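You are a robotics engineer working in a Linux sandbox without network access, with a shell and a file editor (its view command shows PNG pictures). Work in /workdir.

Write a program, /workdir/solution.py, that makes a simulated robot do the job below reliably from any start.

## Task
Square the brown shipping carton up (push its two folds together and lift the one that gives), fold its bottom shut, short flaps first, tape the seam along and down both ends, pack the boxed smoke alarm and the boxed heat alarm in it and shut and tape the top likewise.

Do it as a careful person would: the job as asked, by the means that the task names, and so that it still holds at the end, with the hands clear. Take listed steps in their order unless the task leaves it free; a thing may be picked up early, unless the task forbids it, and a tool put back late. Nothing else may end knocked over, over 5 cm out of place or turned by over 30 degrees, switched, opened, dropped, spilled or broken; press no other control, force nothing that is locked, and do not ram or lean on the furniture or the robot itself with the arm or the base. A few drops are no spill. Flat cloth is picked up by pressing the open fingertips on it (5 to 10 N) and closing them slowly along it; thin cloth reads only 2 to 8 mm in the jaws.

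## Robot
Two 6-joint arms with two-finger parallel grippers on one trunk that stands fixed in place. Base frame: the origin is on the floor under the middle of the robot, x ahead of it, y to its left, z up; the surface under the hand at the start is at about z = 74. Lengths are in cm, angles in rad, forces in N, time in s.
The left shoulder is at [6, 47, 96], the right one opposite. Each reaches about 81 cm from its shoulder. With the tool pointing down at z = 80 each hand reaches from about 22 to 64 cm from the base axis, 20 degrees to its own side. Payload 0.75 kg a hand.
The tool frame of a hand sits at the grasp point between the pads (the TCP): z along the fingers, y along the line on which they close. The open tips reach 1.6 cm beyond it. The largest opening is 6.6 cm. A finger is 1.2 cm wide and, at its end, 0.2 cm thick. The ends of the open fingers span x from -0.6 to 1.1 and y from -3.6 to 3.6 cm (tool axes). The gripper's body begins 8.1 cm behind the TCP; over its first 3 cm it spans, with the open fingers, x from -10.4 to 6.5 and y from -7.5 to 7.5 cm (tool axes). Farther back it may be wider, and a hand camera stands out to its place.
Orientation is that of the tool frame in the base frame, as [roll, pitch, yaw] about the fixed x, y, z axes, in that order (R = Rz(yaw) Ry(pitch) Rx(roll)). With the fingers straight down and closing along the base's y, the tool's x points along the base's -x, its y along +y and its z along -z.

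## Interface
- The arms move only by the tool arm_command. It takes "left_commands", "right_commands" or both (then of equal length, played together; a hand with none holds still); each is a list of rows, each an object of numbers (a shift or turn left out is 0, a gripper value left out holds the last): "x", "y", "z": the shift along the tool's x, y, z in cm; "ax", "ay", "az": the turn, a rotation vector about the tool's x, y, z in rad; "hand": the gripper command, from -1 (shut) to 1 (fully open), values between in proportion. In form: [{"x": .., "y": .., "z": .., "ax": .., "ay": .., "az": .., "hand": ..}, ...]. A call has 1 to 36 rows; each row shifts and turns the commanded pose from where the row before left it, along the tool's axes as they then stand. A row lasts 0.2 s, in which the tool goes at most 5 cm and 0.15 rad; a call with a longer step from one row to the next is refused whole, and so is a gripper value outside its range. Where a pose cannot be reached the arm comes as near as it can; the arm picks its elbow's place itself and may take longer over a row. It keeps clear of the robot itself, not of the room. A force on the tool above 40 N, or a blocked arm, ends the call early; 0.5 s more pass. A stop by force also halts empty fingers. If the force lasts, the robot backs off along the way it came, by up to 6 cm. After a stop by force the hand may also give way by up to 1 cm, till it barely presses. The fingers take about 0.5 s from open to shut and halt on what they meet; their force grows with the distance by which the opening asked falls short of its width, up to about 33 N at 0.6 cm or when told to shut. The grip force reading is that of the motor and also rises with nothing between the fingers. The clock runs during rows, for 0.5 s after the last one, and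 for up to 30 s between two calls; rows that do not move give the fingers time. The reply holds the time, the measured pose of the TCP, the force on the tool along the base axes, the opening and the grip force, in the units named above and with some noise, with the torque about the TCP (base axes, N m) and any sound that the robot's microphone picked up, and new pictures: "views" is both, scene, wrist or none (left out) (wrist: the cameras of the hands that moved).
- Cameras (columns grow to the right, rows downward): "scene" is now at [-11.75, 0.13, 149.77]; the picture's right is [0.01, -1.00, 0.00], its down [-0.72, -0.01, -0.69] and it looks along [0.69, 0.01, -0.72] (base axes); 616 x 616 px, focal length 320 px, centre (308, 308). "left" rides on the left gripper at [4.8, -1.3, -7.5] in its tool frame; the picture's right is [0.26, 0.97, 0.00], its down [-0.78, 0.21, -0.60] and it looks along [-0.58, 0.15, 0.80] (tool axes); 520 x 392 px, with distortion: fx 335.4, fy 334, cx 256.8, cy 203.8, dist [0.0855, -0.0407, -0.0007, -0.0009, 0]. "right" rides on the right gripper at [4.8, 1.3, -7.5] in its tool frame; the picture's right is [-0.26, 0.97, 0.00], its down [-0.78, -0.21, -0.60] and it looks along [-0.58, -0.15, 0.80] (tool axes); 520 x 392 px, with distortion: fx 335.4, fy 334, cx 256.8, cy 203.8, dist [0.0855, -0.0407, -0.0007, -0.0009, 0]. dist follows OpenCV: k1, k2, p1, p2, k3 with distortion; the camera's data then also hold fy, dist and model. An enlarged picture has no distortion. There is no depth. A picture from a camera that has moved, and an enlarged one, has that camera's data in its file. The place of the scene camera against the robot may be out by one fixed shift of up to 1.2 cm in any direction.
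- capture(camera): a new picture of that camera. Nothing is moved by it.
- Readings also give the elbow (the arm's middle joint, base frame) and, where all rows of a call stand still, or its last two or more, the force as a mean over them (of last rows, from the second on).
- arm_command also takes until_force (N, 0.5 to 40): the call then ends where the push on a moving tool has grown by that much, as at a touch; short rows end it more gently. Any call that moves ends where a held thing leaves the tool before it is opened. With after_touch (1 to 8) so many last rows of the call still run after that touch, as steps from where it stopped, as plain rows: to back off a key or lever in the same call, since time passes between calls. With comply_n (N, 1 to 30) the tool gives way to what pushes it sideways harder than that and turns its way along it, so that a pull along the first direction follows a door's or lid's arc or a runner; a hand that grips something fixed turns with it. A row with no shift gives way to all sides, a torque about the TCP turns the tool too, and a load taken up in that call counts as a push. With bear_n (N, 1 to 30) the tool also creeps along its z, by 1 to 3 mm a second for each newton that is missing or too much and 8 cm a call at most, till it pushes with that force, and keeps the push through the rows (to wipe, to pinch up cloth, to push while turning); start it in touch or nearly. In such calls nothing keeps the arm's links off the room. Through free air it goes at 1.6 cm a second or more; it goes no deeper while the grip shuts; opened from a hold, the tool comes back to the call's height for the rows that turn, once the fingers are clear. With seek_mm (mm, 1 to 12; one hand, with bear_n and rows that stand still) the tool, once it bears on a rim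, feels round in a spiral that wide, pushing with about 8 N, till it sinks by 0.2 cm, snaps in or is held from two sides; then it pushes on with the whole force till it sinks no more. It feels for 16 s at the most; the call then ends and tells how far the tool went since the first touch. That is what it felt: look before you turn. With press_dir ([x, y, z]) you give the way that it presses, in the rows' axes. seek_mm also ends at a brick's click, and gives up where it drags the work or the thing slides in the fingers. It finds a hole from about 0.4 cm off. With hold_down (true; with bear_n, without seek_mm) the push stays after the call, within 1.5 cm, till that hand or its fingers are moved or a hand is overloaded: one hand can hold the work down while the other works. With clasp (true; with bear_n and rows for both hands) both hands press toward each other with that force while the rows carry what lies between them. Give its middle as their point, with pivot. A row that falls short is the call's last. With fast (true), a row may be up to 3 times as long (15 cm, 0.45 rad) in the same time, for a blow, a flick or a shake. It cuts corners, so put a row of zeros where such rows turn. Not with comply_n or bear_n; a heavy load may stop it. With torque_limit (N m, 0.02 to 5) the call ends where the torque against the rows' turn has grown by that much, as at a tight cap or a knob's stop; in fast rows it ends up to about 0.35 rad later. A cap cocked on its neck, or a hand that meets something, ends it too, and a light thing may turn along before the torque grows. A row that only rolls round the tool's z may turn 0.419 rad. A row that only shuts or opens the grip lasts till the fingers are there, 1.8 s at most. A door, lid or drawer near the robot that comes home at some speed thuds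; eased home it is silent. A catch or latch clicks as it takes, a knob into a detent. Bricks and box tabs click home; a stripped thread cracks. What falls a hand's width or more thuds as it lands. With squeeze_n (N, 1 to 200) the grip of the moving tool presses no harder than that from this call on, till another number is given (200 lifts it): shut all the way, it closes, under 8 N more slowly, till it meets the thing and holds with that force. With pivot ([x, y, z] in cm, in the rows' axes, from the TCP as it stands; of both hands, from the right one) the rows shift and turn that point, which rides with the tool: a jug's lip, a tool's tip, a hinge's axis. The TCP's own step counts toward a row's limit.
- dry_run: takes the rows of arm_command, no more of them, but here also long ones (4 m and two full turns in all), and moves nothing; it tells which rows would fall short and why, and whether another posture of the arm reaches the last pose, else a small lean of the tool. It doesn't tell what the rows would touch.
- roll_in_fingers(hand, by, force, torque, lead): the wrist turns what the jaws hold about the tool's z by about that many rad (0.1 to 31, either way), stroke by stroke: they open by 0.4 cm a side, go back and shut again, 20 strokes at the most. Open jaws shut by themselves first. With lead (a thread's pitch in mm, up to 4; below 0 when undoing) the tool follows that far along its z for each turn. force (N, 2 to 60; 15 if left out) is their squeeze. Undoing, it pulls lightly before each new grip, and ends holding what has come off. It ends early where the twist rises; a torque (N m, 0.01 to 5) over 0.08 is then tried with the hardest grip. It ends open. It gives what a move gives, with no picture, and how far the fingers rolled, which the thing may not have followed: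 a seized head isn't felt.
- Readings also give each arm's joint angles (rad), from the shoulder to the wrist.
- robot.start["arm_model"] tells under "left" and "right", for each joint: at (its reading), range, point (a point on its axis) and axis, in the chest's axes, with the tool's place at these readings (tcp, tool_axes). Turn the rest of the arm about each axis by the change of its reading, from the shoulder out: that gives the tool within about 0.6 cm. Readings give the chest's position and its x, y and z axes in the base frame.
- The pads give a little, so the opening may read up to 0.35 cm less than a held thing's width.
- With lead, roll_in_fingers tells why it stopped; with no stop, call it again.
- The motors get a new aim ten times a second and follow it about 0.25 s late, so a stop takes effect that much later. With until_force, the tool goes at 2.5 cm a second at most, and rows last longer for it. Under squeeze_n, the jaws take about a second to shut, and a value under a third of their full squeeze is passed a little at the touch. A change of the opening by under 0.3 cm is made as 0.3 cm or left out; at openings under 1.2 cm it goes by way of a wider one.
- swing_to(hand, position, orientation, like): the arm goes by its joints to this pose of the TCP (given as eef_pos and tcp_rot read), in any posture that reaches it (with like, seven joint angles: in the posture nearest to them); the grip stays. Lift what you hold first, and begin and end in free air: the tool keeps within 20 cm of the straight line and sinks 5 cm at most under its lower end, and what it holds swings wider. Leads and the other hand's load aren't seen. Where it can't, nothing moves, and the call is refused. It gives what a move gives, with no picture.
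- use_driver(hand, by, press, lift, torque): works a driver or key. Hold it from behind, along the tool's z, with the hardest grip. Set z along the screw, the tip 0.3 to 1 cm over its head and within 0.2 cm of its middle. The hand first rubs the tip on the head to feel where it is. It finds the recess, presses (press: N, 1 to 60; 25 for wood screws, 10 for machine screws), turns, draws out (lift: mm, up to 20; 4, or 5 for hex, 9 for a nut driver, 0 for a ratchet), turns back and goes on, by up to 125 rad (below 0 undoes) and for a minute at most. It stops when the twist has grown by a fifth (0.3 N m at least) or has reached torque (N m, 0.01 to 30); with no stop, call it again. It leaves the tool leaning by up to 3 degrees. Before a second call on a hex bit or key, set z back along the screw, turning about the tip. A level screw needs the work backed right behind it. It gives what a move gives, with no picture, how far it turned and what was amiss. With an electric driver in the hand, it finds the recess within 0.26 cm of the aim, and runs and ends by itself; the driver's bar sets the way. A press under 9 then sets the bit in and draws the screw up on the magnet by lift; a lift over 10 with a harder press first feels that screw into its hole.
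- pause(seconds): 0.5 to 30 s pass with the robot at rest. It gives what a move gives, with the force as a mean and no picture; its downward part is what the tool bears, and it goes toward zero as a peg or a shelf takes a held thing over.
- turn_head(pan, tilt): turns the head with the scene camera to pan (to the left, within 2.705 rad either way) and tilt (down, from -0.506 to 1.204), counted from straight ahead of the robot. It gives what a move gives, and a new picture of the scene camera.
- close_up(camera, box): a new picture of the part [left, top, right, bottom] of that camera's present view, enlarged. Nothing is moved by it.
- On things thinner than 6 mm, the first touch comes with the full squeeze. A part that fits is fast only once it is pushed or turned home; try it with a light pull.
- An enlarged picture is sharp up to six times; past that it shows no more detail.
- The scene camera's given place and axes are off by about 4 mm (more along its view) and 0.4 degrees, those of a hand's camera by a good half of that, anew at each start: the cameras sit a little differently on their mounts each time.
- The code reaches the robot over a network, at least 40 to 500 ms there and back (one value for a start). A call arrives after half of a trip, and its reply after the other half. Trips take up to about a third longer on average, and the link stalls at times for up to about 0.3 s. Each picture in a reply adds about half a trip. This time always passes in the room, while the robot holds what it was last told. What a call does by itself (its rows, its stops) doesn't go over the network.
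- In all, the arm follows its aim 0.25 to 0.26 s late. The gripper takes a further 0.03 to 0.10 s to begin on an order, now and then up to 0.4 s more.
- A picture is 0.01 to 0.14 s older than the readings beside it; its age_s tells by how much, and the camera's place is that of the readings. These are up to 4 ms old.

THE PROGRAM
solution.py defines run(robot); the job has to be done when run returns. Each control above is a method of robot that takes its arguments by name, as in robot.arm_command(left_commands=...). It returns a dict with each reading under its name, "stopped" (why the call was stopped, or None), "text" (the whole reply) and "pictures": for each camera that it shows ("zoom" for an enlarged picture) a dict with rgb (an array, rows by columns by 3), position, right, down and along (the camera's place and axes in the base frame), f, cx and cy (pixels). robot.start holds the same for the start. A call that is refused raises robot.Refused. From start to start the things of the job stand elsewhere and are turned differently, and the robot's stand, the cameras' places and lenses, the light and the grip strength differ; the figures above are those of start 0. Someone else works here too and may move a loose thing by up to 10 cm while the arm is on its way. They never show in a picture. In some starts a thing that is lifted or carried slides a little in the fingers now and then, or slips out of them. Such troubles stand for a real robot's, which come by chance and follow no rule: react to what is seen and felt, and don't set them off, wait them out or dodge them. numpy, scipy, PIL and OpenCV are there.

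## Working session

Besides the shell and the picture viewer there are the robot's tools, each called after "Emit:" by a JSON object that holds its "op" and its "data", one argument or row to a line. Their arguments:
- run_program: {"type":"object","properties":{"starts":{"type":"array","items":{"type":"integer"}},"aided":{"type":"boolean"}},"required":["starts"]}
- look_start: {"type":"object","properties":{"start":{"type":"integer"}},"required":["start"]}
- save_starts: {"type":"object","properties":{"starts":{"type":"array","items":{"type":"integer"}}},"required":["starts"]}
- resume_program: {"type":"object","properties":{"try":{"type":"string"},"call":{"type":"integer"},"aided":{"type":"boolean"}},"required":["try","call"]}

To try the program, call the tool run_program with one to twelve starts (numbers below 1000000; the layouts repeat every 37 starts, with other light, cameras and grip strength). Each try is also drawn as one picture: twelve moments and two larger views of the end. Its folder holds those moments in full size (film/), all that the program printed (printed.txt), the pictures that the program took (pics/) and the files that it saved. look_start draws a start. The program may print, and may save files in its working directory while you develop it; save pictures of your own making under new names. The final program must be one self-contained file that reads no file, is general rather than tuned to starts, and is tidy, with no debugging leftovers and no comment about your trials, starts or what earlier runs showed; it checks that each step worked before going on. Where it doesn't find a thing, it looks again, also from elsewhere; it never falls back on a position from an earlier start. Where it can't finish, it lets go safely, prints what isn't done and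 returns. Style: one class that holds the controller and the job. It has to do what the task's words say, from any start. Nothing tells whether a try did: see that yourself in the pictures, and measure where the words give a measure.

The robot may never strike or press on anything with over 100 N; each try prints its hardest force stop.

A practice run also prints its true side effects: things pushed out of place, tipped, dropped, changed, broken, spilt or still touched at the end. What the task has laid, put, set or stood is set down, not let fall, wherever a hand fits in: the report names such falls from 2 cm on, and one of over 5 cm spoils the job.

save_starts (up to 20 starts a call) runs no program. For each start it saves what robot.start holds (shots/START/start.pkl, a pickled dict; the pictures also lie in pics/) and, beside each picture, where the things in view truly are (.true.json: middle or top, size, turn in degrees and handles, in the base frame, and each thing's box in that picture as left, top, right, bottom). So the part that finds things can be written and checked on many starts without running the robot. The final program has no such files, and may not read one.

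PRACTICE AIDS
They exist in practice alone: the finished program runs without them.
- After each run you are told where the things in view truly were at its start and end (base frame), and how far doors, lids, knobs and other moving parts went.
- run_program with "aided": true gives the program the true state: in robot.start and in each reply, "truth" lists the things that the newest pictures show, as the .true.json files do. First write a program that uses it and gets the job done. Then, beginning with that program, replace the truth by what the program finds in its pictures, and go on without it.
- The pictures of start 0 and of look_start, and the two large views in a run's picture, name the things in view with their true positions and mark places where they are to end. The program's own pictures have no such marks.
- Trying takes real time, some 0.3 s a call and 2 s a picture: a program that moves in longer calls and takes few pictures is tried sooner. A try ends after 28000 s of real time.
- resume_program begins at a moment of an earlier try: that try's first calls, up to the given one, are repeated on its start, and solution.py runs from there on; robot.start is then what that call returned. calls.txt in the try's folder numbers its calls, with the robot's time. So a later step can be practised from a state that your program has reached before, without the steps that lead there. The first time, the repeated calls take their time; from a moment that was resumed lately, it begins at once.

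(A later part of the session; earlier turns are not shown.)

```bash
cd /workdir && cat x_topple.py && cat build.py && cat src/z_dev.py
```

```text
def custom(job):
    job.get_ready()
    boxes = {n: job.find_box(n) for n in BOXES}
    k = int(job.robot.start['left_eef_pos'][0] * 100)
    name = sorted(boxes, key=lambda n: boxes[n].origin[0])[k % 2]
    box = boxes[name]; other = [b for n, b in boxes.items() if n != name][0]
    d = max((1, -1), key=lambda d: min(np.linalg.norm(box.at(0, 8 * d, 0) - other.origin), 13) - 2 * max(box.at(0, 13 * d, 0)[1] - 27, 0) - 2 * max(box.at(0, 13 * d, 0)[0] - 62, 0) - 2 * max(26 - box.at(0, 13 * d, 0)[0], 0))
    a = lambda y, z: Aim.touching(box.at(0, d * y, z), leaning('left', 8, 0, -15), TIP, 0)
    job.travel(left=a(-5, 20)); job.move(2.0, left=[a(-5, 9.7), a(-3.5, 9.7)]); job.move(4.8, left=[a(1, 11), a(5.5, 11)]); job.move(left=a(5.5, 22)); job.go_home('left')
    job.look(); t = job.robot.T.get('boxed ' + name); log('toppled', name, t['centre'], t['yaw'], t['tilt'], loud=True)
    job.astray = {name}
    job.checkpoint('toppled')
    job.persist(job.park_boxes, tries=6)
    job.note('end', loud=True)
import sys,glob,re
# build.py final | build.py [first last] [cp=run:call] [truth=0] [notes=a,b] [x=file]
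parts=''.join(open(f).read() for f in sorted(glob.glob('src/[a-f]_*.py')))
a=sys.argv[1:]
if a==['final']:
    parts=re.sub(r'\n *self\.(note|checkpoint)\(.*','',parts)
    open('solution.py','w').write(parts.rstrip()+'\n'); sys.exit()
o=dict(x.split('=') for x in a if '=' in x); n=[int(x) for x in a if '=' not in x]
cfg=''
if n: cfg+='FIRST,LAST=%d,%d\n'%tuple(n)
if 'cp' in o:
    r,c=o['cp'].split(':'); f=glob.glob('runs/%s*/cp_%03d_*'%(r,int(c)))[0]; print(f); cfg+='STATE=%r\n'%open(f).read()
if 'loud' in o: cfg+='LOUD=True\n'
if 'notes' in o: cfg+='NOTES=%r\n'%[x for x in o['notes'].split(',') if x]
open('solution.py','w').write(parts+open('src/z_dev.py').read().replace('#CONFIG',cfg)+(open(o['x']).read() if 'x' in o else ''))

# ============================================================================ DEV
import sys, base64, json, pickle, time, traceback
np.set_printoptions(precision=2, suppress=True, linewidth=170)
STATE, FIRST, LAST, NOTES, LOUD = None, 0, 99, True, False
#CONFIG


def fmt(x):
    if isinstance(x, Place): return '(%.1f %.1f %.1f|%.0f)' % (*x.origin, x.yaw)
    if isinstance(x, (float, np.floating)): return '%.2f' % x
    return str(x)


def log(*a, loud=False):
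    s = ' '.join(map(fmt, a)); open('log.txt', 'a').write(s + '\n')
    if loud or LOUD: print(s)


class Counting:
    def __init__(self, robot, n):
        self._r, self.n, self.start, self.Refused, self.heard, self.T, self.pic = robot, n, robot.start, robot.Refused, [], {}, None

    def __getattr__(self, name):
        def call(**kw):
            self.n += 1
            r = getattr(self._r, name)(**kw)
            if r.get('pictures'):
                self.pic = next(iter(r['pictures'].values())); self.truth = r.get('truth') or []
                self.T = {t['name'].replace('brown shipping carton ', ''): t for t in self.truth}
            for l in r['text'].split('\n'):
                if l.startswith('heard'):
                    self.heard.append(l[7:])
                    if set(l[7:].replace(',', ' ').split()) - {'rip', 'snap'}: log('  HEARD', self.n, l[:100], loud=True)
                elif name not in ('dry_run', 'capture', 'close_up', 'turn_head') and not l.startswith(('hardest', 'stops so', 'time', 'left_', 'right_', 'chest', 'head', 'left joints', 'right joints', 'truth')) and l.strip():
                    log('  TEXT', self.n, l[:110], loud='left the tool' not in l)
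            return r
        return call


def true_place(T, name, guess):
    if name in BOXES:
        t = T['boxed ' + name]; return Place(vec(*t['centre'][:2], t['foot_top_z'][0]), guess.yaw + wrap(t['yaw'] - guess.yaw, 180))
    if name == 'tape gun':
        t = T['red tape gun']; return Place(vec(*t['centre'][:2], TABLE), t['yaw'])
    if name == 'carton' and guess.origin[2] > 75: return true_carton(T, guess)
    t = T['inside']; p = Place(vec(*t['top'][:2], TABLE), t['yaw'] + 90)
    return Place(p.at(5.7, -8.5, 0), p.yaw)


class Dev(CartonPacker):
    def save(self, tag, **more):
        cam, name = self.robot.pic, 'g%03d_%s' % (self.robot.n, tag.replace(' ', '_'))
        cv2.imwrite(name + '.png', cam['rgb'][:, :, ::-1])
        json.dump({k: (v.tolist() if hasattr(v, 'tolist') else v) for k, v in cam.items() if k != 'rgb'} | {'truth': self.robot.truth, 'corr': self.correction.tolist(), 'tint': self.table_tint.tolist(), 'read': {k: v for k, v in self.reply.items() if k.startswith(('left', 'right'))}} | more, open(name + '.json', 'w'))

    def state(self):
        T = self.robot.T; g = lambda n, k='now': T.get(n, {}).get(k)
        try: c = fmt(true_carton(T, self.carton))
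        except Exception: c = ''
        r = lambda x: '-' if x is None else '%.0f' % x
        if 'back wall' in T and 'left wall' in T and abs(g('left wall', 'centre')[2] - 88.9) > 0.5 and (g('left bottom flap') or 0) < 5: c += ' %s %s' % (np.array(g('left wall', 'centre')), np.array(g('back wall', 'centre')))
        return f"| {c} wall {r(g('left wall'))} B {' '.join(r(g(n + ' bottom flap')) for n in ('left', 'right', 'front', 'back'))} T {' '.join(r(g(n + ' top flap')) for n in ('left', 'right', 'front', 'back'))}" + self.gun_state()

    def gun_state(self):
        t = self.robot.T.get('red tape gun')
        if not t or t['centre'][2] < 82 or 'handles' not in t: return ''
        try: K = true_carton(self.robot.T, self.carton)
        except Exception: return ''
        c, h = K.local(np.array(t['centre']))[0], K.local(np.array(t['handles'][0]))[0]
        return ' gun x %.1f tilt %s' % (c + (c - h) * 1.5, t.get('tilt'))

    def note(self, tag, *a, loud=False):
        s = ''
        if tag == 'seen':
            if isinstance(a[1], Place):
                self.save(a[0], place=[*a[1].origin, a[1].yaw])
                try:
                    t = true_place(self.robot.T, a[0], a[1]); e = (a[1].origin - t.origin)[:2]; s = 'ERR %.2f %.2f %.1f' % (*e, wrap(a[1].yaw - t.yaw))
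                    if a[0] in ('carton', 'lying carton'): s += ' ' + self.state()
                except Exception: pass
        elif tag in ('tip', 'box held'): self.save(tag)
        elif tag == 'still': self.save(tag, place=[*a[0].origin, a[0].yaw])
        elif tag not in ('roll', 'calibrated') and not tag.startswith('q ') and (NOTES is True or any(tag.startswith(n) for n in NOTES) or tag in ('end', 'failed', 'retry')):
            self.look(self.carton.origin if self.carton else vec(38, -10, 80), 30); self.save(tag); s = self.state()
        log(self.robot.n, tag, *a, ' '.join(self.robot.heard), s, loud=loud); self.robot.heard.clear()

    def checkpoint(self, tag):
        st = {k: v for k, v in self.__dict__.items() if k not in ('robot', 'reply', 'overview', 'put_back', 'gun_rest', 'rises', 'seen')}
        plain = lambda v: ({'_t': type(v).__name__, 'v': tuple(v)} if isinstance(v, (Aim, Place)) else {k: plain(x) for k, x in v.items()} if isinstance(v, dict) else v)
        open('cp_%03d_%s.b64' % (self.robot.n, tag.replace(' ', '_')), 'wb').write(base64.b64encode(pickle.dumps((self.robot.n, plain(st)))))
        log('==', self.robot.n, 't=%.0f' % self.reply['time'], tag)


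def true_carton(T, guess):
    yaws = [np.degrees(np.arctan2(t['axis'][1], t['axis'][0])) for n, t in T.items() if 'flap' in n and n[0] in 'fb']
    yaws = yaws or [np.degrees(np.arctan2(t['axis'][1], t['axis'][0])) + 90 for n, t in T.items() if 'flap' in n]
    yaw = guess.yaw + np.mean([wrap(y + 90 - guess.yaw, 180) for y in yaws])
    walls = {n: np.array(T[n]['centre']) for n in ('left wall', 'right wall', 'back wall', 'brown shipping carton') if n in T}
    for a, b in (('left wall', 'right wall'), ('back wall', 'brown shipping carton')):
        if a in walls and b in walls: return Place((walls[a] + walls[b]) / 2, yaw)
    cs = []
    for n, w in walls.items():
        d = rz(yaw) @ (vec(0, 12.17, 0) if n[0] in 'lr' else vec(8.67, 0, 0))
        cs.append(min((w + d, w - d), key=lambda c: np.linalg.norm((c - guess.origin)[:2])))
    return Place(np.mean(cs, axis=0), yaw)


def run(robot):
    n, st = pickle.loads(base64.b64decode(STATE)) if STATE else (0, {})
    job = Dev(Counting(robot, n))
    rich = lambda v: ({'Aim': Aim, 'Place': Place}[v['_t']](*v['v']) if '_t' in v else {k: rich(x) for k, x in v.items()}) if isinstance(v, dict) else v
    job.__dict__.update(rich(st))
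    if 'gun_rest' in st: job.gun_home = job.gun_rest
    try:
        if 'custom' in globals(): return custom(job)
        for i, (name, step) in enumerate(job.steps()):
            if FIRST <= i <= LAST:
                job.checkpoint('%d %s' % (i, name)); step()
        job.checkpoint('%d end' % (LAST + 1)); job.note('end', loud=True)
    except Exception:
        log('FAILED', repr(sys.exc_info()[1])[:200], [f'{f.name}:{f.lineno}' for f in traceback.extract_tb(sys.exc_info()[2])][1:], loud=True); job.note('failed', loud=True)
```

```bash
cd /workdir && cat src/a_head.py src/b_things.py
```

```text
"""Erects a flat shipping carton, tapes its bottom, packs two boxed alarms and tapes its top.

Lengths are in cm, forces in N and angles in degrees, except for joint angles (rad).
A carton's frame has y along the seam, z up, and its origin in the middle of the
opening that faces up, level with the hinges of the short flaps.
"""
import re
from contextlib import suppress
from functools import partial
from itertools import cycle, product, takewhile
from typing import NamedTuple, Optional

import cv2
import numpy as np
from scipy.optimize import least_squares, minimize
from scipy.spatial.transform import Rotation

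SIDE = {"left": 1, "right": -1}
OTHER = {"left": "right", "right": "left"}
UP = np.array([0.0, 0.0, 1.0])
DOWN = np.diag([-1.0, 1.0, -1.0])  # fingers down, closing along y


class Trouble(Exception):
    """A step of the job did not work."""


def vec(*values):
    return np.array(values, float)


def unit(v):
    return v / np.linalg.norm(v)


def turn(rotvec):
    return Rotation.from_rotvec(rotvec).as_matrix()


def rotvec(rot):
    return Rotation.from_matrix(rot).as_rotvec()


def rx(angle):
    return turn([np.radians(angle), 0, 0])


def ry(angle):
    return turn([0, np.radians(angle), 0])


def rz(angle):
    return turn([0, 0, np.radians(angle)])


def sin(angle):
    return np.sin(np.radians(angle))


def cos(angle):
    return np.cos(np.radians(angle))


def wrap(angle, period=360):
    return (angle + period / 2) % period - period / 2


class Place(NamedTuple):
    """An upright frame."""
    origin: np.ndarray
    yaw: float

    @property
    def rot(self):
        return rz(self.yaw)

    def at(self, x, y, z):
        return self.origin + self.rot @ vec(x, y, z)

    def local(self, point):
        return (point - self.origin) @ self.rot

    def raised(self, height):
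        return Place(self.origin + height * UP, self.yaw)

    def level(self, z):
        return self.raised(z - self.origin[2])

    def toward(self, other, share):
        return Place(self.origin + share * (other.origin - self.origin),
                     self.yaw + share * (other.yaw - self.yaw))

    def distance(self, other):
        return np.linalg.norm((other.origin - self.origin)[:2])


class Frame(NamedTuple):
    """The frame of a thing that need not be upright."""
    origin: np.ndarray
    rot: np.ndarray

    @classmethod
    def held(cls, pose, grasp):
        """From the pose of the tool, and from its pose in the thing's frame."""
        rot = pose.rot @ grasp.rot.T
        return cls(pose.pos - rot @ grasp.pos, rot)

    def local(self, point):
        return (point - self.origin) @ self.rot


# ---------------------------------------------------------------------------- the arms

SHOULDER = {"left": vec(6, 47, 96), "right": vec(6, -47, 96)}
JOINT_SIGN = {"left": vec(-1, 1, 1, -1, 1, -1), "right": np.ones(6)}
JOINT_LOW = vec(-3.054, -1.815, 0.035, -3.054, 0.1, -3.054)  # the wrist bends one way only
JOINT_HIGH = vec(3.054, 1.221, 3.106, 3.054, 2.199, 3.054)
UPPER_ARM, FOREARM, HAND = vec(5.96, 0, 30), 30.0, 19.98
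STIFFNESS = vec(74, 270, 280, 74, 160, 11)  # N m / rad
FRICTION = vec(2.8, 0.6, 7.1, 3.8, 4.5, 2.6) / 1000  # rad by which a moving joint trails
SHOULDER_FRICTION = 0.029  # more of it, per metre that the hand reaches out
SAG = 9.2  # weight of the hand that the controller does not make up for
OPEN = 6.6


def forward(hand, q):
    """TCP position, tool axes and Jacobian (m, rad) at the joint angles q."""
    upper = turn([0, 0, q[0]]) @ turn([0, q[1], 0])
    lower = upper @ turn([0, q[2], 0])
    rolled = lower @ turn([0, 0, q[3]])
    rot = rolled @ turn([0, q[4], 0]) @ turn([0, 0, q[5]])
    elbow = SHOULDER[hand] + upper @ UPPER_ARM
    wrist = elbow + FOREARM * lower[:, 2]
    tcp = wrist + HAND * rot[:, 2]
    axes = np.array([UP, upper[:, 1], upper[:, 1], lower[:, 2], rolled[:, 1], rot[:, 2]])
    pivots = np.array([SHOULDER[hand]] * 2 + [elbow] + [wrist] * 3)
    return tcp, rot, np.vstack([np.cross(axes, tcp - pivots).T / 100, axes.T])


def inverse(hand, pos, rot):
    """Joint angles for a pose; out of reach, the arm is stretched toward it."""
    wrist = pos - HAND * rot[:, 2] - SHOULDER[hand]
    upper, offset = np.linalg.norm(UPPER_ARM), np.arctan2(UPPER_ARM[0], UPPER_ARM[2])
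    bend = np.arccos(np.clip((wrist @ wrist - upper ** 2 - FOREARM ** 2) / (2 * upper * FOREARM), -1, 1))
    waist = np.arctan2(wrist[1], wrist[0])
    shoulder = (np.arctan2(np.hypot(*wrist[:2]), wrist[2]) - offset
                - np.arctan2(FOREARM * np.sin(bend), upper + FOREARM * np.cos(bend)))
    rest = (turn([0, 0, waist]) @ turn([0, shoulder + bend + offset, 0])).T @ rot
    return vec(waist, shoulder, bend + offset, np.arctan2(rest[1, 2], rest[0, 2]),
               np.arccos(np.clip(rest[2, 2], -1, 1)), np.arctan2(rest[2, 1], -rest[2, 0]))


class Aim(NamedTuple):
    """A pose of the TCP, the opening, and the force and torque (N m) to exert there."""
    pos: np.ndarray
    rot: np.ndarray
    jaw: Optional[float] = None
    wrench: np.ndarray = np.zeros(6)

    @classmethod
    def touching(cls, point, rot, tip, jaw=None, force=(0, 0, 0)):
        """Puts the tool's point `tip` at `point` and pushes there with `force`."""
        lever = rot @ tip
        return cls(point - lever, rot, jaw, np.r_[force, np.cross(lever, force) / 100])

    def shifted(self, shift):
        return self._replace(pos=self.pos + shift)

    def slack(self):
        return self._replace(wrench=np.zeros(6))

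    def toward(self, other, share):
        return Aim(self.pos + share * (other.pos - self.pos),
                   self.rot @ turn(share * rotvec(self.rot.T @ other.rot)), other.jaw,
                   self.wrench + share * (other.wrench - self.wrench))

    def steps_to(self, other, shift, angle):
        """How many rows it takes to the other aim, with the push changing gently, too."""
        return max(1, int(np.ceil(max(np.linalg.norm(other.pos - self.pos) / shift,
                                      np.linalg.norm(rotvec(self.rot.T @ other.rot)) / angle,
                                      np.linalg.norm((other.wrench - self.wrench)[:3]) / 4))))


def offset_pose(hand, pose, offset):
    """Where the tool is if the joints stand that far from those of the pose."""
    return Aim(*forward(hand, inverse(hand, pose.pos, pose.rot) + offset)[:2])


def joint_margin(hand, aims):
    """How far (rad) the arm keeps from its limits and from being stretched along these aims."""
    q = np.array([inverse(hand, aim.pos, aim.rot) for aim in aims])
    if len(q) > 1 and np.abs(np.diff(q, axis=0)).max() > np.pi:
        return -1.0
    return min((q - JOINT_LOW).min(), (JOINT_HIGH - q).min(), q[:, 2].min() - 0.3)


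def hand_outline(jaw):
    """Points on the outside of the gripper, in its tool frame."""
    points = []
    for share in np.linspace(0, 1, 5):
        half, thick, z = 0.6 + 2.3 * share, 0.2 + 2.5 * share, 1.6 - 6.2 * share
        points += [(x * half, y * (jaw / 2 + t), z) for x in (-1, 1) for y in (-1, 1) for t in (0, thick)]
    for xs, ys, zs in (((-2, 2), (-7.5, -4, 0, 4, 7.5), (-7.3, -9.8)), ((2, 6.3), (-2.5, 2.5), (-6.8, -9)),
                       ((-11.5, -8, -4), (-2.7, 2.7), (-9.7, -13.8)), ((-4, 3), (-3.5, 3.5), (-16, -23))):
        points += [(x, y, z) for x in xs for y in ys for z in zs]
    return np.array(points, float)


def leaning(hand, lean, roll=0, forward_lean=0):
    """Tool axes that lean toward the hand's own side; at roll 0 they close along x, camera below."""
    side = SIDE[hand]
    return ry(forward_lean) @ rx(-side * lean) @ rz(-side * (90 + roll)) @ DOWN


HOME = {hand: Aim(vec(30, side * 40, 112), leaning(hand, 20, -60)) for hand, side in SIDE.items()}

# ---------------------------------------------------------------------------- the things

TABLE, DECK, DECK_EDGE = 74.0, 83.3, 18.3  # the deck is the plate that carries the arms
DECK_BLOCK = Place(vec(DECK_EDGE - 25, 0, TABLE), 0), vec(50, 140, DECK - TABLE)
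BOARD = 0.35
LENGTH, WIDTH, HEIGHT, FLAP = 24.0, 17.0, 12.6, 8.6  # of the carton, inside
END, FLANK = LENGTH / 2 + BOARD, WIDTH / 2 + BOARD  # outer faces, from its middle
FLAT = LENGTH + WIDTH
TUBE = HEIGHT + 2 * FLAP - 0.2
AJAR = 4  # the least angle of the short walls that tells an opened carton from a flat one
HINGES = {"bottom": TABLE + 20.85, "top": TABLE + 12.43}  # of the short flaps, with that end up
CLASPS = {"bottom": (TABLE + TUBE / 2, 0, OPEN), "top": (TABLE + 9.3, -90, 4.4)}  # z, pitch and opening of the hands
WORK, TAPING = Place(vec(37.5, -5, TABLE), 0), Place(vec(37.5, -14.5, TABLE), 49)  # where both arms get at it
BOX, BAND = vec(10.4, 5.2, 10.4), 2.2  # the narrow faces are coloured, and a band at the top of the broad ones
SLOTS = vec(-6, -3, DECK), vec(7, -3, DECK)  # where the boxes wait
TIPPING = (3.4, 2.6), (2.5, 6.5), (1.5, 9.7), (1.5, 8.5), (-1, 8.3)  # the way of the fingers that stand a fallen box up
BOX_WEIGHT, GUN_WEIGHT = 1.7, 4.0
BOXES = {"smoke alarm": "red", "heat alarm": "blue"}

# The gun's frame: x from the handle to the roller, z along the roller; it travels toward -y.
GUN_MIDDLE, GUN_ROLLER = vec(0, 0, 2.9), vec(14.3, -5.15, 2.95)
ROLLER, TAIL = 1.05, -4.7  # its radius, and its height at the ends of a strip
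HANDLE = 2.2  # as the jaws read it
GUN_GIVE = 0.2  # cm by which the roller yields to each newton, unseen by the joints
GUN_GRASP = Aim(vec(-4.2, -1.69, 2.7), ry(-45) @ DOWN @ rz(180))
GUN_SAG = 8  # by which it turns in the pads, until its handle lies against the palm

TIP = vec(0, 0, 1.6)
UPPER_CORNER, LOWER_CORNER = vec(-0.6, 0, 1.6), vec(0.6, 0, 1.6)  # of a leaning hand's tips


def clearance(points, place, size):
    """Distance of points from a cuboid that stands on `place`."""
    outside = np.abs(place.local(points) - size[2] / 2 * UP) - size / 2
    return (np.linalg.norm(np.maximum(outside, 0), axis=1) + np.minimum(outside.max(axis=1), 0)).min()
```

```bash
cd /workdir && cat src/b_vision.py src/d_see.py
```

```text
# ---------------------------------------------------------------------------- seeing
# A shape is a function of the camera's place in the thing's own frame. It gives, for each
# colour, the convex solids of that colour as sets of points.

def cuboid(xs, ys, zs):
    return np.array(list(product(xs, ys, zs)), float)


SHUT_FINGERS = np.vstack([cuboid((-0.35, 0.35), (-0.1, 0.1), [1.6]), cuboid((-1.5, 1.5), (-1.35, 1.35), [-1.5])])

BOX_SPOTS = np.vstack([cuboid(range(-14, 18, 2), range(-24, 24, 2), [DECK]),
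                       cuboid(range(20, 72, 2), range(-44, 42, 2), [TABLE])])

HAND_VIEW = [0, 0, 520, 392]  # all of a hand camera's picture
SEEN_TIP = vec(0, 0, 1.25)  # where a picture shows them to end
CAMERA_PLAY = vec(0.8, 0.8, 0.8, 0.006, 0.006, 0.006)  # how far the camera may be off (cm, rad) ...
JOINT_PLAY = np.radians([0.5, 0.3, 0.4, 2, 2, 2])  # ... and the joints
# Where the fingertips are shown: x, distance to either side, z, lean and forward lean.
POSTURES = ((28, 30, 102, 0, 10), (26, 14, 94, 0, 25), (34, 12, 96, 0, 15), (36, 6, 92, 45, -5),
            (38, 8, 94, 50, -15), (26, 6, 98, 60, 20), (26, 26, 102, 60, 25), (38, 28, 92, 40, 35),
            (36, 30, 94, 35, -20), (26, 30, 102, 25, -10))


def box_shape(colour, band):
    x, y, z = BOX / vec(2, 2, 1)

    def shape(eye):
        sides = [cuboid([end], (-y, y), (0, z)) for end in (-x, x) if eye[0] / end > 1]
        return {colour: [cuboid((-x, x), (-y, y), (z - band, z))] + sides}
    return shape


def fallen_box_shape(colour):
    """A box on one of its broad faces, its top toward y."""
    x, z, y = BOX / vec(2, 1, 2)

    def shape(eye):
        sides = [cuboid([end], (-y, y), (0, z)) for end in (-x, x) if eye[0] / end > 1]
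        sides += [cuboid((-x, x), [end], (0, z)) for end in (-y, y) if eye[1] / end > 1]
        return {colour: [cuboid((-x, x), (y - BAND, y), [z])] + sides, "white": [cuboid((-x, x), (-y, y - BAND), [z])]}
    return shape


def cylinder(x, y, radius, zs):
    return np.array([(x + radius * cos(a), y + radius * sin(a), z) for z in zs for a in range(0, 360, 15)])


def gun_shape(eye):
    handle = np.array([(x, -1.69 + 1.2 * cos(a), 2.9 + 1.8 * sin(a)) for x in (-15.35, -2.2) for a in range(0, 360, 30)])
    roll, roller = cylinder(3.8, 0.92, 5.35, (0.55, 5.35)), cylinder(*GUN_ROLLER[:2], 1.1, (0.55, 5.35))
    edge_on = abs(unit(eye)[2]) < 0.3
    return {"red": [handle], "roll": [np.vstack([roll, roller]) if edge_on else roll]}


def tube_shape(eye, angle):
    """The carton lying on a long wall, its short walls at that angle; flat, it has its middle at the origin."""
    angle = np.clip(angle, 0, 135)
    wall, out = WIDTH * vec(cos(angle), sin(angle)), BOARD * vec(-sin(angle), cos(angle))
    left, right, lift = vec(0, BOARD), vec(LENGTH, BOARD), vec(0, BOARD)
    section = [left - lift, right - lift, right - out, right + wall - out,
               right + wall + lift, left + wall + lift, left + wall + out, left + out]
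    return {"card": [np.array([(x, FLAT / 2 - across, z) for across, z in section for x in (-TUBE / 2, TUBE / 2)])]}


def carton_shape(eye, bend, hinges):
    """The standing carton, its upper long flaps bent inward by that angle."""
    bend = np.clip(bend, -25, 90)
    rim = FLANK - FLAP * sin(bend)
    return {"card": [np.vstack([cuboid((-FLANK, FLANK), (-END, END), (TABLE - hinges, 1.2 * BOARD)),
                                cuboid((-rim, rim), (BOARD - END, END - BOARD), [BOARD + FLAP * cos(bend)])])]}


def tints(rgb):
    """Brightness, redness and yellowness of each pixel; shadows change only the first."""
    red, green, blue = cv2.split(np.log(cv2.GaussianBlur(rgb.astype(np.float32), (0, 0), 0.9) + 4))
    return np.dstack([np.maximum(red, blue), red - green, green - blue])


class View:
    """A picture from a camera whose place and axes are put right by `correction`."""

    def __init__(self, picture, correction, table_tint=np.zeros(3)):
        self.picture, self.tint = picture, tints(picture["rgb"]) - table_tint.astype(np.float32)
        self.correct(correction)
        light, red, yellow = cv2.split(self.tint)
        grey = np.clip(-5 * (red + yellow + 0.1), 0, 1) * (red > -0.35)
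        doubt = 1 - grey * np.clip(0.1 - light, 0.6, 0.9)  # grey may be the robot, in front of the thing
        deck = self.mask([cuboid((0, DECK_EDGE), (-70, 70), [DECK])], 0, light.shape[::-1])
        glare = np.where(yellow < -0.12, np.interp(light, [-1.2, -0.3, 0.2], [-1, 0, 0.2]), -1)

        def evidence(excess):
            excess = np.clip(excess, -1, 1)
            return np.where(excess < 0, excess * doubt, excess)

        is_red, is_tape = (red - 0.6 * yellow - 0.3) / 0.15, np.minimum(yellow - 0.22, red - 0.15) / 0.06
        is_card = np.minimum((red + 0.6 * yellow - 0.06) / 0.03, -is_red)
        self.evidence = {"card": np.where(deck, -0.1, evidence(is_card)),
                         "red": np.maximum(evidence(is_red), glare),
                         "blue": np.maximum(evidence((-red - 0.38) / 0.1), glare),
                         "white": np.minimum(2 * grey - 1, np.clip(5 * (light + 0.6), -1, 1)),
                         "tape": evidence(is_tape),
                         "roll": evidence(np.maximum(is_red, is_tape)),
                         "dark": np.clip(np.minimum(-5 * (light + 0.95), 8 * (red + 0.4)), -1, 1)}

    def correct(self, correction):
        self.position = self.picture["position"] + correction[:3]
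        self.axes = turn(correction[3:]) @ np.array([self.picture[axis] for axis in ("right", "down", "along")])

    def pixels(self, points):
        seen = (points - self.position) @ self.axes.T
        return self.picture["f"] * seen[..., :2] / seen[..., 2:] + vec(self.picture["cx"], self.picture["cy"])

    def scale(self, point):
        """Pixels to the centimetre at that point."""
        return self.picture["f"] / ((point - self.position) @ self.axes[2])

    def sample(self, layer, points):
        columns, rows = np.clip(self.pixels(points), 0, vec(*layer.shape[1::-1]) - 1).astype(int).T
        return layer[rows, columns]

    def mask(self, solids, corner, size):
        mask = np.zeros(size[::-1], np.uint8)
        for solid in solids:
            pixels = np.clip(self.pixels(solid) - corner - 0.5, -1e4, 1e4)
            outline = cv2.convexHull(np.round(16 * pixels).astype(np.int32))
            cv2.fillConvexPoly(mask, outline, 1, shift=4)
        return mask

    def cover(self, shape, place, *form):
        """The evidence within a shape's outline, roughly in square centimetres and as a share of it."""
        total, area, rot = 0.0, 1.0, place.rot
        for colour, solids in shape(place.local(self.position), *form).items():
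            layer, solids = self.evidence[colour], [place.origin + solid @ rot.T for solid in solids]
            pixels = self.pixels(np.vstack(solids))
            low = np.clip(pixels.min(axis=0).astype(int) - 1, 0, np.array(layer.shape[::-1]) - 1)
            high = np.clip(pixels.max(axis=0).astype(int) + 2, low + 1, layer.shape[::-1])
            mask = self.mask(solids, low, high - low)
            total += float((layer[low[1]:high[1], low[0]:high[0]] * mask).sum())
            area += cv2.countNonZero(mask)
        return total * ((self.position[2] - TABLE) / self.picture["f"]) ** 2, total / area

    def climb(self, shape, posed, count):
        """The values near zero at which `posed` puts the shape over the most evidence."""
        values = np.zeros(count)
        for size in (2, -0.6, 0.3):
            simplex = values + size * np.eye(count + 1, count, -1)
            values = minimize(lambda values: -self.cover(shape, *posed(values))[0], values, method="Nelder-Mead",
                              options={"initial_simplex": simplex, "xatol": 0.03, "fatol": 0.3}).x
        return values

    def fit(self, shape, guess, *form):
        """The best place near the guess and the best form, and their share of evidence."""
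        def posed(values):
            return (Place(guess.at(*values[:2], 0), guess.yaw + 4 * values[2]), *(form + 4 * values[3:]))

        best = posed(self.climb(shape, posed, 3 + len(form)))
        return (*best, self.cover(shape, *best)[1])

    def fit_grasp(self, shape, pose, grasp):
        """How a thing sits between pads that close along its y, and the share of evidence."""
        def slid(values):
            return Aim(grasp.pos + vec(values[0], 0, values[1]), ry(3 * values[2]) @ grasp.rot)

        best = slid(self.climb(shape, lambda values: [Frame.held(pose, slid(values))], 3))
        return best, self.cover(shape, Frame.held(pose, best))[1]

    def search(self, shape, spots, yaws, forms):
        """The likeliest place and form of a shape whose first solid is over one of the spots."""
        guesses = []
        for form in forms:
            colour, solids = next(iter(shape(UP, *form).items()))
            middle = solids[0].mean(axis=0)
            layer = cv2.dilate(self.evidence[colour], np.ones((5, 5)))
            guesses += [(Place(spot - rz(yaw) @ (middle * vec(1, 1, 0)), yaw), *form) for yaw in yaws
                        for spot in spots[self.sample(layer, spots + middle[2] * UP) > 0.5]]
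        guesses = sorted(guesses, key=lambda guess: -self.cover(shape, *guess)[0])[:5]
        fits = [self.fit(shape, *guess)[:-1] for guess in guesses]
        return max(fits, key=lambda fit: self.cover(shape, *fit)[0], default=None)

    def fingertips(self, pose):
        """The pixel at which the tips of a hand's shut fingers are seen, and how clearly."""
        tip = pose.pos + pose.rot @ TIP
        radius, reach = (int(size * self.scale(tip)) for size in (1.6, 3.5))
        corner = self.pixels(tip).astype(int) - radius
        disc = cv2.circle(np.zeros((2 * radius + 1,) * 2, np.float32), (radius, radius), radius, 1, -1)
        fingers = self.mask([pose.pos + SHUT_FINGERS @ pose.rot.T], corner, disc.shape)
        template = disc * (fingers - fingers[disc > 0].mean()).astype(np.float32)
        window = cv2.getRectSubPix(self.evidence["dark"], (2 * (radius + reach) + 1,) * 2,
                                   tuple(map(float, corner + radius)))
        _, match, _, found = cv2.minMaxLoc(cv2.matchTemplate(window, template, cv2.TM_CCORR))
        return self.pixels(tip) + found - reach, match / np.abs(template).sum()

    # ------------------------------------------------------------------------ looking

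    def look(self, centre=None, size=0):
        """The scene, or so many centimetres all round a point of it."""
        if centre is None or self.overview is None:
            picture = self.robot.capture(camera="scene")["pictures"]["scene"]
            self.overview = View(picture, self.correction, self.table_tint)
        if centre is None:
            return self.overview
        limit = vec(*self.overview.tint.shape[1::-1])
        half = min(size * self.overview.scale(centre), limit.min() / 2)
        middle = np.clip(self.overview.pixels(centre), half, limit - half)
        box = np.r_[middle - half, middle + half].astype(int).tolist()
        return View(self.robot.close_up(camera="scene", box=box)["pictures"]["zoom"], self.correction, self.table_tint)

    def look_at(self, shape, place, *form):
        points = np.vstack(sum(shape(UP, *form).values(), []))
        low, high = points.min(axis=0), points.max(axis=0)
        return self.look(place.at(*(low + high) / 2), np.linalg.norm(high - low) / 2 + 7)

    def look_from(self, hand):
        """What the camera of a hand at rest shows."""
        picture = self.robot.close_up(camera=hand, box=HAND_VIEW)["pictures"]["zoom"]
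        read, pose = self.reading(hand), self.measured(hand)
        rot = pose.rot @ read.rot.T
        placed = {axis: rot @ picture[axis] for axis in ("right", "down", "along")}
        placed["position"] = pose.pos + rot @ (picture["position"] - read.pos)
        return View({**picture, **placed}, np.zeros(6), self.table_tint)

    def face(self, pan=0.0, tilt=1.1):
        self.reply = self.robot.turn_head(pan=pan, tilt=tilt)
        self.overview = View(self.reply["pictures"]["scene"], self.correction, self.table_tint)

    def edge_on(self, hand, point, lean, forward_lean):
        """Shut fingertips at that point, turned so that the scene camera sees their sharp outline."""
        along = leaning(hand, lean, 0, forward_lean)[:, 2]
        closing = unit(np.cross(along, point - self.overview.position))
        return Aim.touching(point, np.column_stack([np.cross(closing, along), closing, along]), TIP, 0)

    def sight_fingertips(self):
        """Shows the fingertips to the scene camera in many postures; gives the clear sightings."""
        sightings = []
        for x, spread, z, *leans in POSTURES:
            middle = vec(x, -8, z)
            self.travel(**{hand: self.edge_on(hand, middle + vec(0, side * spread, 0), *leans)
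                           for hand, side in SIDE.items()})
            view = self.look(middle, spread + 8)
            for hand in SIDE:
                pixel, match = view.fingertips(self.reading(hand))
                self.note("tip", hand, self.tool_point(hand, TIP), (pixel - view.pixels(self.tool_point(hand, TIP))) / view.scale(middle), match)
                if match > 0.75:
                    sightings.append((hand, self.reading(hand), view, pixel))
        self.go_home(*SIDE)
        return sightings

    def calibrate(self):
        """Learns the table's colour, how the camera sits and how far the joints stand from what they read."""
        self.face()
        tint = self.overview.sample(self.overview.tint, cuboid(range(28, 54), range(-70, 10), [TABLE]))
        tint = tint[tint[:, 2] > 0.6 * np.percentile(tint[:, 2], 60)]
        self.table_tint = np.median(tint[tint[:, 1] < np.percentile(tint[:, 1], 20) + 0.03], axis=0)

        def misses(values):
            self.correction = values[:6] * CAMERA_PLAY
            self.offset = dict(zip(SIDE, values[6:].reshape(2, 6) * JOINT_PLAY))
            for hand, reading, view, pixel in sightings:
                view.correct(self.correction)
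                pose = offset_pose(hand, reading, self.offset[hand])
                tip = pose.pos + pose.rot @ SEEN_TIP
                yield (view.pixels(tip) - pixel) / view.scale(tip)

        def errors(values):
            spreads = np.ravel(list(misses(values))) / 0.12
            return np.r_[spreads / (1 + spreads ** 2 / 4) ** 0.25, values]

        sightings = []
        for _ in range(3):
            self.offset = {hand: np.zeros(6) for hand in SIDE}
            sightings += self.sight_fingertips()
            for limit in (1.0, 0.5, 0.5):
                values = least_squares(errors, np.zeros(18)).x
                sightings = [seen for seen, miss in zip(sightings, list(misses(values))) if np.hypot(*miss) < limit]
            self.note("calibrated", len(sightings), self.correction * np.repeat([1, 57.3], 3), *[57.3 * o for o in self.offset.values()], np.std(list(misses(values))))
            if all(sum(seen[0] == hand for seen in sightings) >= 7 for hand in SIDE):
                self.overview = None
                return
        raise Trouble("the fingertips were not seen clearly")

    def find(self, name, shape, spots, yaws, forms=((),), guess=None):
        """Looks for a thing where it is expected, then all over, then with the head turned; gives place and form."""
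        for gaze in ((), (), (0.35, 0.95), (-0.45, 0.95)):
            if gaze:
                self.face(*gaze)
            guess = guess or self.look().search(shape, spots, yaws, forms)
            *found, share = self.look_at(shape, *guess).fit(shape, *guess) if guess else [0]
            if gaze:
                self.face()
            self.note("seen", name, *found[:1], share, *found[1:])
            if share > 0.3 and found[0].distance(guess[0]) < 5:
                self.seen[name] = (lambda eye: shape(eye, *found[1:])), found[0]
                return found
            guess = None
        raise Trouble(f"the {name} was not found")

    def confirm(self, name):
        """Checks that a thing is where it was found, as far as the hands next to it let that be seen."""
        shape, place = self.seen[name]
        view = self.look_at(shape, place)
        best = view.fit(shape, place)[0]
        (area, share), (best_area, _) = view.cover(shape, place), view.cover(shape, best)
        self.note("still", place, best, area, best_area, share)
        leeway = 1.2 if name == "carton" else 0.5
        if share < 0.05 or best_area > min(1.1 * area + 1.5, area + 18) and best.distance(place) > leeway:
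            raise Trouble(f"the {name} has been moved")

    def find_box(self, name):
        return self.find(name, box_shape(BOXES[name], self.bands[name]), BOX_SPOTS, range(0, 180, 30))[0]

    def find_fallen(self, name):
        """The place of a box if it looks more as if it lay on a broad face than as if it stood."""
        def best(shape):
            guess = self.look().search(shape, BOX_SPOTS, range(0, 360, 30), [()])
            return self.look_at(shape, *guess).fit(shape, *guess) if guess else (None, 0)

        fallen, standing = fallen_box_shape(BOXES[name]), box_shape(BOXES[name], self.bands[name])
        place, share = best(fallen)
        self.note("fallen", name, place, share, best(standing)[1], loud=True)
        if share < max(best(standing)[1], 0.2):
            return None
        self.seen[name] = fallen, place
        return place

    def find_gun(self):
        spots = cuboid(range(20, 64, 2), range(-80, -28, 2), [TABLE])
        return self.find("tape gun", gun_shape, spots, range(-180, 180, 20))[0]

    def find_tube(self, guess=None):
        """The place of the lying carton, and the angle of its short walls."""
        spots = cuboid(range(24, 60, 4), range(-44, 24, 4), [TABLE])
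        tube, angle = self.find("carton", tube_shape, spots, range(-45, 46, 15), [[2], [25], [55], [88]], guess)
        return tube, np.clip(angle, 0, 135)

    def find_carton(self, end, is_open=False):
        """Notes where the carton stands with that end up; gives how far its upper long flaps are bent in."""
        spots = cuboid(range(22, 60, 3), range(-36, 20, 3), [HINGES[end]])
        shape, bend = partial(carton_shape, hinges=HINGES[end]), 0 if is_open else 62
        place = self.carton.level(HINGES[end])
        self.carton, bend = self.find("carton", shape, spots, place.yaw + np.arange(-45, 46, 15), [[bend]], (place, bend))
        return bend
```

```bash
cd /workdir && cat src/c_motion.py
```

```text
class CartonPacker:
    """The controller of both arms, and the job."""

    def __init__(self, robot):
        self.robot = robot
        self.reply = robot.start
        self.aim, self.commanded, self.loaded, self.heading, self.trim = {}, {}, {}, {}, {}
        self.jaw = {hand: None for hand in SIDE}
        self.correction = np.zeros(6)  # of the scene camera: a shift and a turn
        self.offset = {hand: np.zeros(6) for hand in SIDE}  # of the joints, from what they read
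        self.table_tint = np.zeros(3)
        self.overview = None
        self.gripping, self.put_back = None, None  # the hand that has a box or the gun, and how to be rid of it
        self.seen = {}  # the shape and place of each thing when it was last found
        self.carton = None
        self.unpacked = list(BOXES)
        self.astray = set()  # the boxes that were reached for and not set down
        self.bands = dict.fromkeys(BOXES, BAND)  # none shows at the top of a box that stands on a side
        self.gun_home, self.gun_grasp = None, GUN_GRASP
        self.rises = cycle((0.78, 0.68, 0.86, 0.6))  # heights at which to try the right fold
        self.heard = []
        self.taped = set()  # the ends that have had a whole strip
        for hand in SIDE:
            self.restart_from(hand, self.reading(hand))

    # ------------------------------------------------------------------------ motion

    def reading(self, hand):
        rot = Rotation.from_euler("xyz", self.reply[hand + "_tcp_rot"]).as_matrix()
        return Aim(np.array(self.reply[hand + "_eef_pos"], float), rot)

    def measured(self, hand):
        return offset_pose(hand, self.reading(hand), self.offset[hand])

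    def tool_point(self, hand, tip):
        pose = self.measured(hand)
        return pose.pos + pose.rot @ tip

    def miss(self, hand):
        """How far the hand reads off its aim."""
        return self.measured(hand).pos - self.aim[hand].pos

    def opening(self, hand):
        return self.reply[hand + "_gripper_width"]

    def restart_from(self, hand, pose):
        self.commanded[hand], self.aim[hand] = pose, offset_pose(hand, pose, self.offset[hand])
        self.loaded[hand] = inverse(hand, pose.pos, pose.rot) + self.offset[hand]
        self.heading[hand], self.trim[hand] = np.zeros(6), np.zeros(6)

    def command_for(self, hand, aim):
        """The pose to command so that the soft, sticky joints come to rest at the aim."""
        q = inverse(hand, aim.pos, aim.rot)
        pos, rot, jacobian = forward(hand, q)
        if np.linalg.norm(pos - aim.pos) > 1.5:
            raise Trouble(f"the {hand} hand cannot reach {aim.pos.round()}")
        lever = jacobian.T @ np.r_[UP, np.cross(-0.1 * rot[:, 2], UP)]
        loaded = q + (jacobian.T @ aim.wrench + SAG * lever) / STIFFNESS
        self.heading[hand] = np.clip(self.heading[hand] + (loaded - self.loaded[hand]) / 0.002, -1, 1)
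        self.loaded[hand] = loaded
        friction = FRICTION + SHOULDER_FRICTION * abs(lever[1]) * np.eye(6)[1]
        q = loaded + friction * self.heading[hand] + self.trim[hand] - self.offset[hand]
        low = JOINT_LOW + vec(0, 0, 0.22, 0, -0.1, 0)
        return Aim(*forward(hand, np.clip(q, low + 0.01, JOINT_HIGH - 0.01))[:2], aim.jaw)

    def play(self, steps):
        """Runs one row per aim; `steps` has a list of equal length for each moving hand."""
        hands = list(steps)
        poses, sources = [[self.commanded[hand] for hand in hands]], []
        for index, aims in enumerate(zip(*steps.values())):
            before, after = poses[-1], [self.command_for(hand, aim) for hand, aim in zip(hands, aims)]
            parts = max(a.steps_to(b, 4.9, 0.145) for a, b in zip(before, after))
            poses += [[a.toward(b, (i + 1) / parts) for a, b in zip(before, after)] for i in range(parts)]
            sources += [index] * parts
        for first in range(0, len(sources), 36):
            chunk = poses[first:first + 37]
            self.reply = self.robot.arm_command(**{
                hand + "_commands": [self.row(hand, a[i], b[i]) for a, b in zip(chunk, chunk[1:])]
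                for i, hand in enumerate(hands)})
            self.heard += re.findall("rip|snap", "".join(re.findall("heard:.*", self.reply["text"])))
            if self.reply["stopped"] or "out of reach" in self.reply["text"]:
                row = re.search(r"row (\d+)", self.reply["stopped"] or "")
                done = sources[min(first + int(row.group(1)), len(sources) - 1)] if row else 0
                rest = {hand: aims[done:] for hand, aims in steps.items()}
                return self.after_stop(rest)
            self.commanded.update(zip(hands, chunk[-1]))
        self.aim.update({hand: aims[-1] for hand, aims in steps.items()})

    def after_stop(self, rest):
        """Goes on if the jaws merely lost touch with something that they were pushing."""
        reason, aims = self.reply["stopped"], dict(self.aim)
        for hand in SIDE if reason else rest:
            self.restart_from(hand, self.reading(hand))
            self.jaw[hand] = None
        if not reason or "left the tool" not in reason:
            raise Trouble(reason or "a pose was out of reach")
        if self.gripping and f"({self.gripping} hand)" in reason:
            self.gripping = None
            raise Trouble("a thing slipped out of the fingers")
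        count = len(next(iter(rest.values())))
        self.play({hand: rest.get(hand, [aims[hand]] * count) for hand in SIDE})

    def row(self, hand, before, after):
        values = np.r_[(after.pos - before.pos) @ before.rot, rotvec(before.rot.T @ after.rot)]
        row = dict(zip(("x", "y", "z", "ax", "ay", "az"), values.tolist()))
        if after.jaw is not None and after.jaw != self.jaw[hand]:
            self.jaw[hand] = after.jaw
            row["hand"] = 2 * after.jaw / OPEN - 1
        return row

    def move(self, speed=3.0, **ways):
        """Takes hands in straight lines, side by side, through an aim or a list of aims each."""
        ways = {hand: [self.aim[hand]] + (way if isinstance(way, list) else [way]) for hand, way in ways.items()}
        steps = {hand: [] for hand in ways}
        for leg in range(1, min(map(len, ways.values()))):
            count = max(way[leg - 1].steps_to(way[leg], speed, 0.04 + 0.03 * speed) for way in ways.values())
            for hand, way in ways.items():
                steps[hand] += [way[leg - 1].toward(way[leg], (i + 1) / count) for i in range(count)]
        self.play(steps)

    def move_both(self, pairs, speed=3.0):
        self.move(speed, **{hand: [pair[hand] for pair in pairs] for hand in pairs[0]})

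    def travel(self, **goals):
        """Takes hands by their joints to far poses, never lower than the line from start to goal."""
        ends = {hand: [inverse(hand, aim.pos, aim.rot) for aim in (self.aim[hand], goal)]
                for hand, goal in goals.items()}
        count = 2 + int(max((np.abs(b - a) * vec(15, 13, 11, 8, 8, 7.5)).max() for a, b in ends.values()))
        outline, shares, steps = hand_outline(OPEN), np.linspace(0, 1, count + 1), {}
        for hand, (start, end) in ends.items():
            poses = [forward(hand, start + share * (end - start))[:2] for share in shares]
            lows = np.array([pos[2] + (outline @ rot[2]).min() for pos, rot in poses])
            lifts = np.maximum(lows[0] + shares * (lows[-1] - lows[0]) - lows, 0)
            steps[hand] = [self.aim[hand].toward(goals[hand], share)._replace(pos=pos + lift * UP, rot=rot)
                           for share, (pos, rot), lift in zip(shares, poses, lifts)][1:]
        self.play(steps)

    def settle(self, *hands, tolerance=0.15, tries=3):
        """Trims the commands until hands in free air read what they are aimed at."""
        for _ in range(tries):
            off = [hand for hand in hands if np.linalg.norm(self.miss(hand)) > tolerance]
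            if not off:
                return
            for hand in off:
                aim, pose = self.aim[hand], self.measured(hand)
                error = inverse(hand, aim.pos, aim.rot) - inverse(hand, pose.pos, pose.rot)
                self.trim[hand] = np.clip(self.trim[hand] + 0.8 * error, -0.04, 0.04)
                self.heading[hand] = np.where(np.abs(error) > 0.0015, np.sign(error), self.heading[hand])
            self.play({hand: [self.aim[hand]] for hand in off})

    def check_arrival(self, hand):
        self.note("q arrival", self.miss(hand))
        if self.miss(hand)[2] > 1.2:
            raise Trouble(f"the {hand} hand came down on something")

    def felt(self, hand):
        """The force on the hand beyond the one it is aimed to exert, judged by how its joints are bent."""
        aim, pose = self.aim[hand], self.measured(hand)
        q = inverse(hand, pose.pos, pose.rot)
        bent = q - inverse(hand, aim.pos, aim.rot)
        return np.linalg.lstsq(forward(hand, q)[2][:3].T / STIFFNESS[:, None], bent, rcond=None)[0]

    def touch_down(self, *hands):
        """Lowers hands until both their motors and their lag tell of a touch, and aims them at where they rest."""
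        def rests(hand):
            force = self.reply[hand + "_force"][2]
            return force > friction.setdefault(hand, force) + 2.5 and (self.felt(hand)[2] > 5 or self.miss(hand)[2] > 0.45)

        free, friction = hands, {}
        for _ in range(18):
            self.move(0.11, **{hand: self.aim[hand].shifted(-0.2 * UP) for hand in free})
            self.note("q down", *[np.r_[self.tool_point(hand, TIP)[2], self.miss(hand)[2], self.felt(hand)[2], self.reply[hand + "_force"][2]] for hand in hands])
            free = [hand for hand in free if not rests(hand)]
            if not free:
                self.aim.update({hand: self.aim[hand].shifted(self.miss(hand)[2] * UP) for hand in hands})
                return
        raise Trouble("a hand found nothing to rest on")

    def grip(self, hand, width, put_back):
        self.play({hand: [self.aim[hand]._replace(jaw=0)] * 3})
        if abs(self.opening(hand) - width) > 0.6:
            raise Trouble(f"the {hand} hand missed what it was to take")
        self.gripping, self.put_back = hand, put_back

    def release(self, hand, jaw=OPEN):
        self.gripping = None
        self.play({hand: [self.aim[hand]._replace(jaw=jaw)] * 3})

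    def lift(self, height, *hands):
        """Takes the push off and then raises hands straight up from where they are."""
        relaxed = {hand: self.aim[hand].slack()._replace(pos=self.measured(hand).pos) for hand in hands}
        self.move(2.0, **{hand: [aim, aim.shifted(height * UP)] for hand, aim in relaxed.items()})

    def drag(self, name, start, goal, contacts, hover):
        """Slides a thing under open fingertips; `contacts` has each hand's point and axes in the thing's frame."""
        def pressing(place, heights, press=0.0):
            aims = {}
            for (hand, (spot, rot)), height in zip(contacts.items(), np.broadcast_to(heights, len(contacts))):
                pull = 0.4 * unit(goal.at(*spot) - start.at(*spot) + 0.01)
                aims[hand] = Aim.touching(place.at(*spot) + height * UP, place.rot @ rot, LOWER_CORNER, OPEN,
                                          press * (pull - UP))
            return aims

        self.travel(**pressing(start, 14))
        self.move(**pressing(start, hover))
        self.settle(*contacts)
        self.confirm(name)
        self.move(0.5, **pressing(start, 0.6))
        self.touch_down(*contacts)
        levels = [min(self.aim[hand].pos[2] - aim.pos[2], 0.1) for hand, aim in pressing(start, 0).items()]
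        self.move_both([pressing(start.toward(goal, share), levels, 9) for share in np.linspace(0, 1, 5)], 1.2)
        self.lift(16, *contacts)
        self.go_home(*contacts)

    def clasp(self, name, clasping, way, squeeze):
        """Carries a thing between both hands; `clasping` gives their aims for a stage of the way, a gap and a push."""
        def raised(stage, gap, height):
            return {hand: aim.shifted(height * UP) for hand, aim in clasping(stage, gap).items()}

        first, last = way[0], way[-1]
        self.travel(**raised(first, 5, 16))
        self.move(2.0, **clasping(first, 3))
        self.settle(*SIDE)
        self.confirm(name)
        self.move_both([clasping(first)] + [clasping(stage, 0, squeeze) for stage in way], 1.2)
        self.note("clasped")
        self.move_both([clasping(last), clasping(last, 3)], 1.0)
        self.move(**raised(last, 6, 16))
        self.go_home(*SIDE)

    def swing(self, hand, pose):
        """Takes a hand in free air to a pose by the robot's own means, after which its command is known exactly."""
        joints = np.insert(inverse(hand, pose.pos, pose.rot) * JOINT_SIGN[hand], 2, 0)
        self.reply = self.robot.swing_to(hand=hand, position=pose.pos.tolist(), like=joints.tolist(),
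                                         orientation=Rotation.from_matrix(pose.rot).as_euler("xyz").tolist())
        self.restart_from(hand, pose)

    def go_home(self, *hands):
        for hand in hands:
            self.trim[hand] = np.zeros(6)
        self.travel(**{hand: HOME[hand] for hand in hands})

    def rise(self, hand, pose, level):
        """Takes a hand up from a pose to that level, or as far as its arm reaches."""
        way = [pose.shifted(height * UP) for height in np.arange(0, max(level - pose.pos[2], 5), 2)]
        with suppress(Trouble):
            self.move(2.5, **{hand: way[:1] + list(takewhile(lambda aim: joint_margin(hand, [aim]) > -0.05, way))})

    def retreat(self, hand):
        """Lets go of whatever a hand touches and takes it out of the way."""
        pose = self.measured(hand)._replace(jaw=min(self.opening(hand) + 2.5, OPEN))
        back = -3 * pose.rot[:, 2]
        for shift in (0.3 * UP, back):
            with suppress(Trouble):
                self.move(2.0, **{hand: [pose.shifted(shift)] * 2})
        self.rise(hand, pose.shifted(back), 110)
        try:
            self.go_home(hand)
        except Trouble:
            self.swing(hand, HOME[hand])

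    def clear_hands(self):
        """Puts back what is held and takes both hands out of the way."""
        holder = self.gripping
        if holder and self.opening(holder) > 1:
            self.rise(holder, self.measured(holder), 118)
            self.retreat(OTHER[holder])
            with suppress(Trouble):
                self.put_back()
        self.gripping = None
        for hand in SIDE:
            if np.linalg.norm(self.measured(hand).pos - HOME[hand].pos) > 3:
                self.retreat(hand)

    def persist(self, action, *args, tries=4):
        """Does something that begins by looking, and begins it again if it goes wrong."""
        for _ in range(tries - 1):
            try:
                return action(*args)
            except Trouble as trouble:
                self.note("retry", action.__name__, trouble, loud=True)
                self.clear_hands()
        return action(*args)
```

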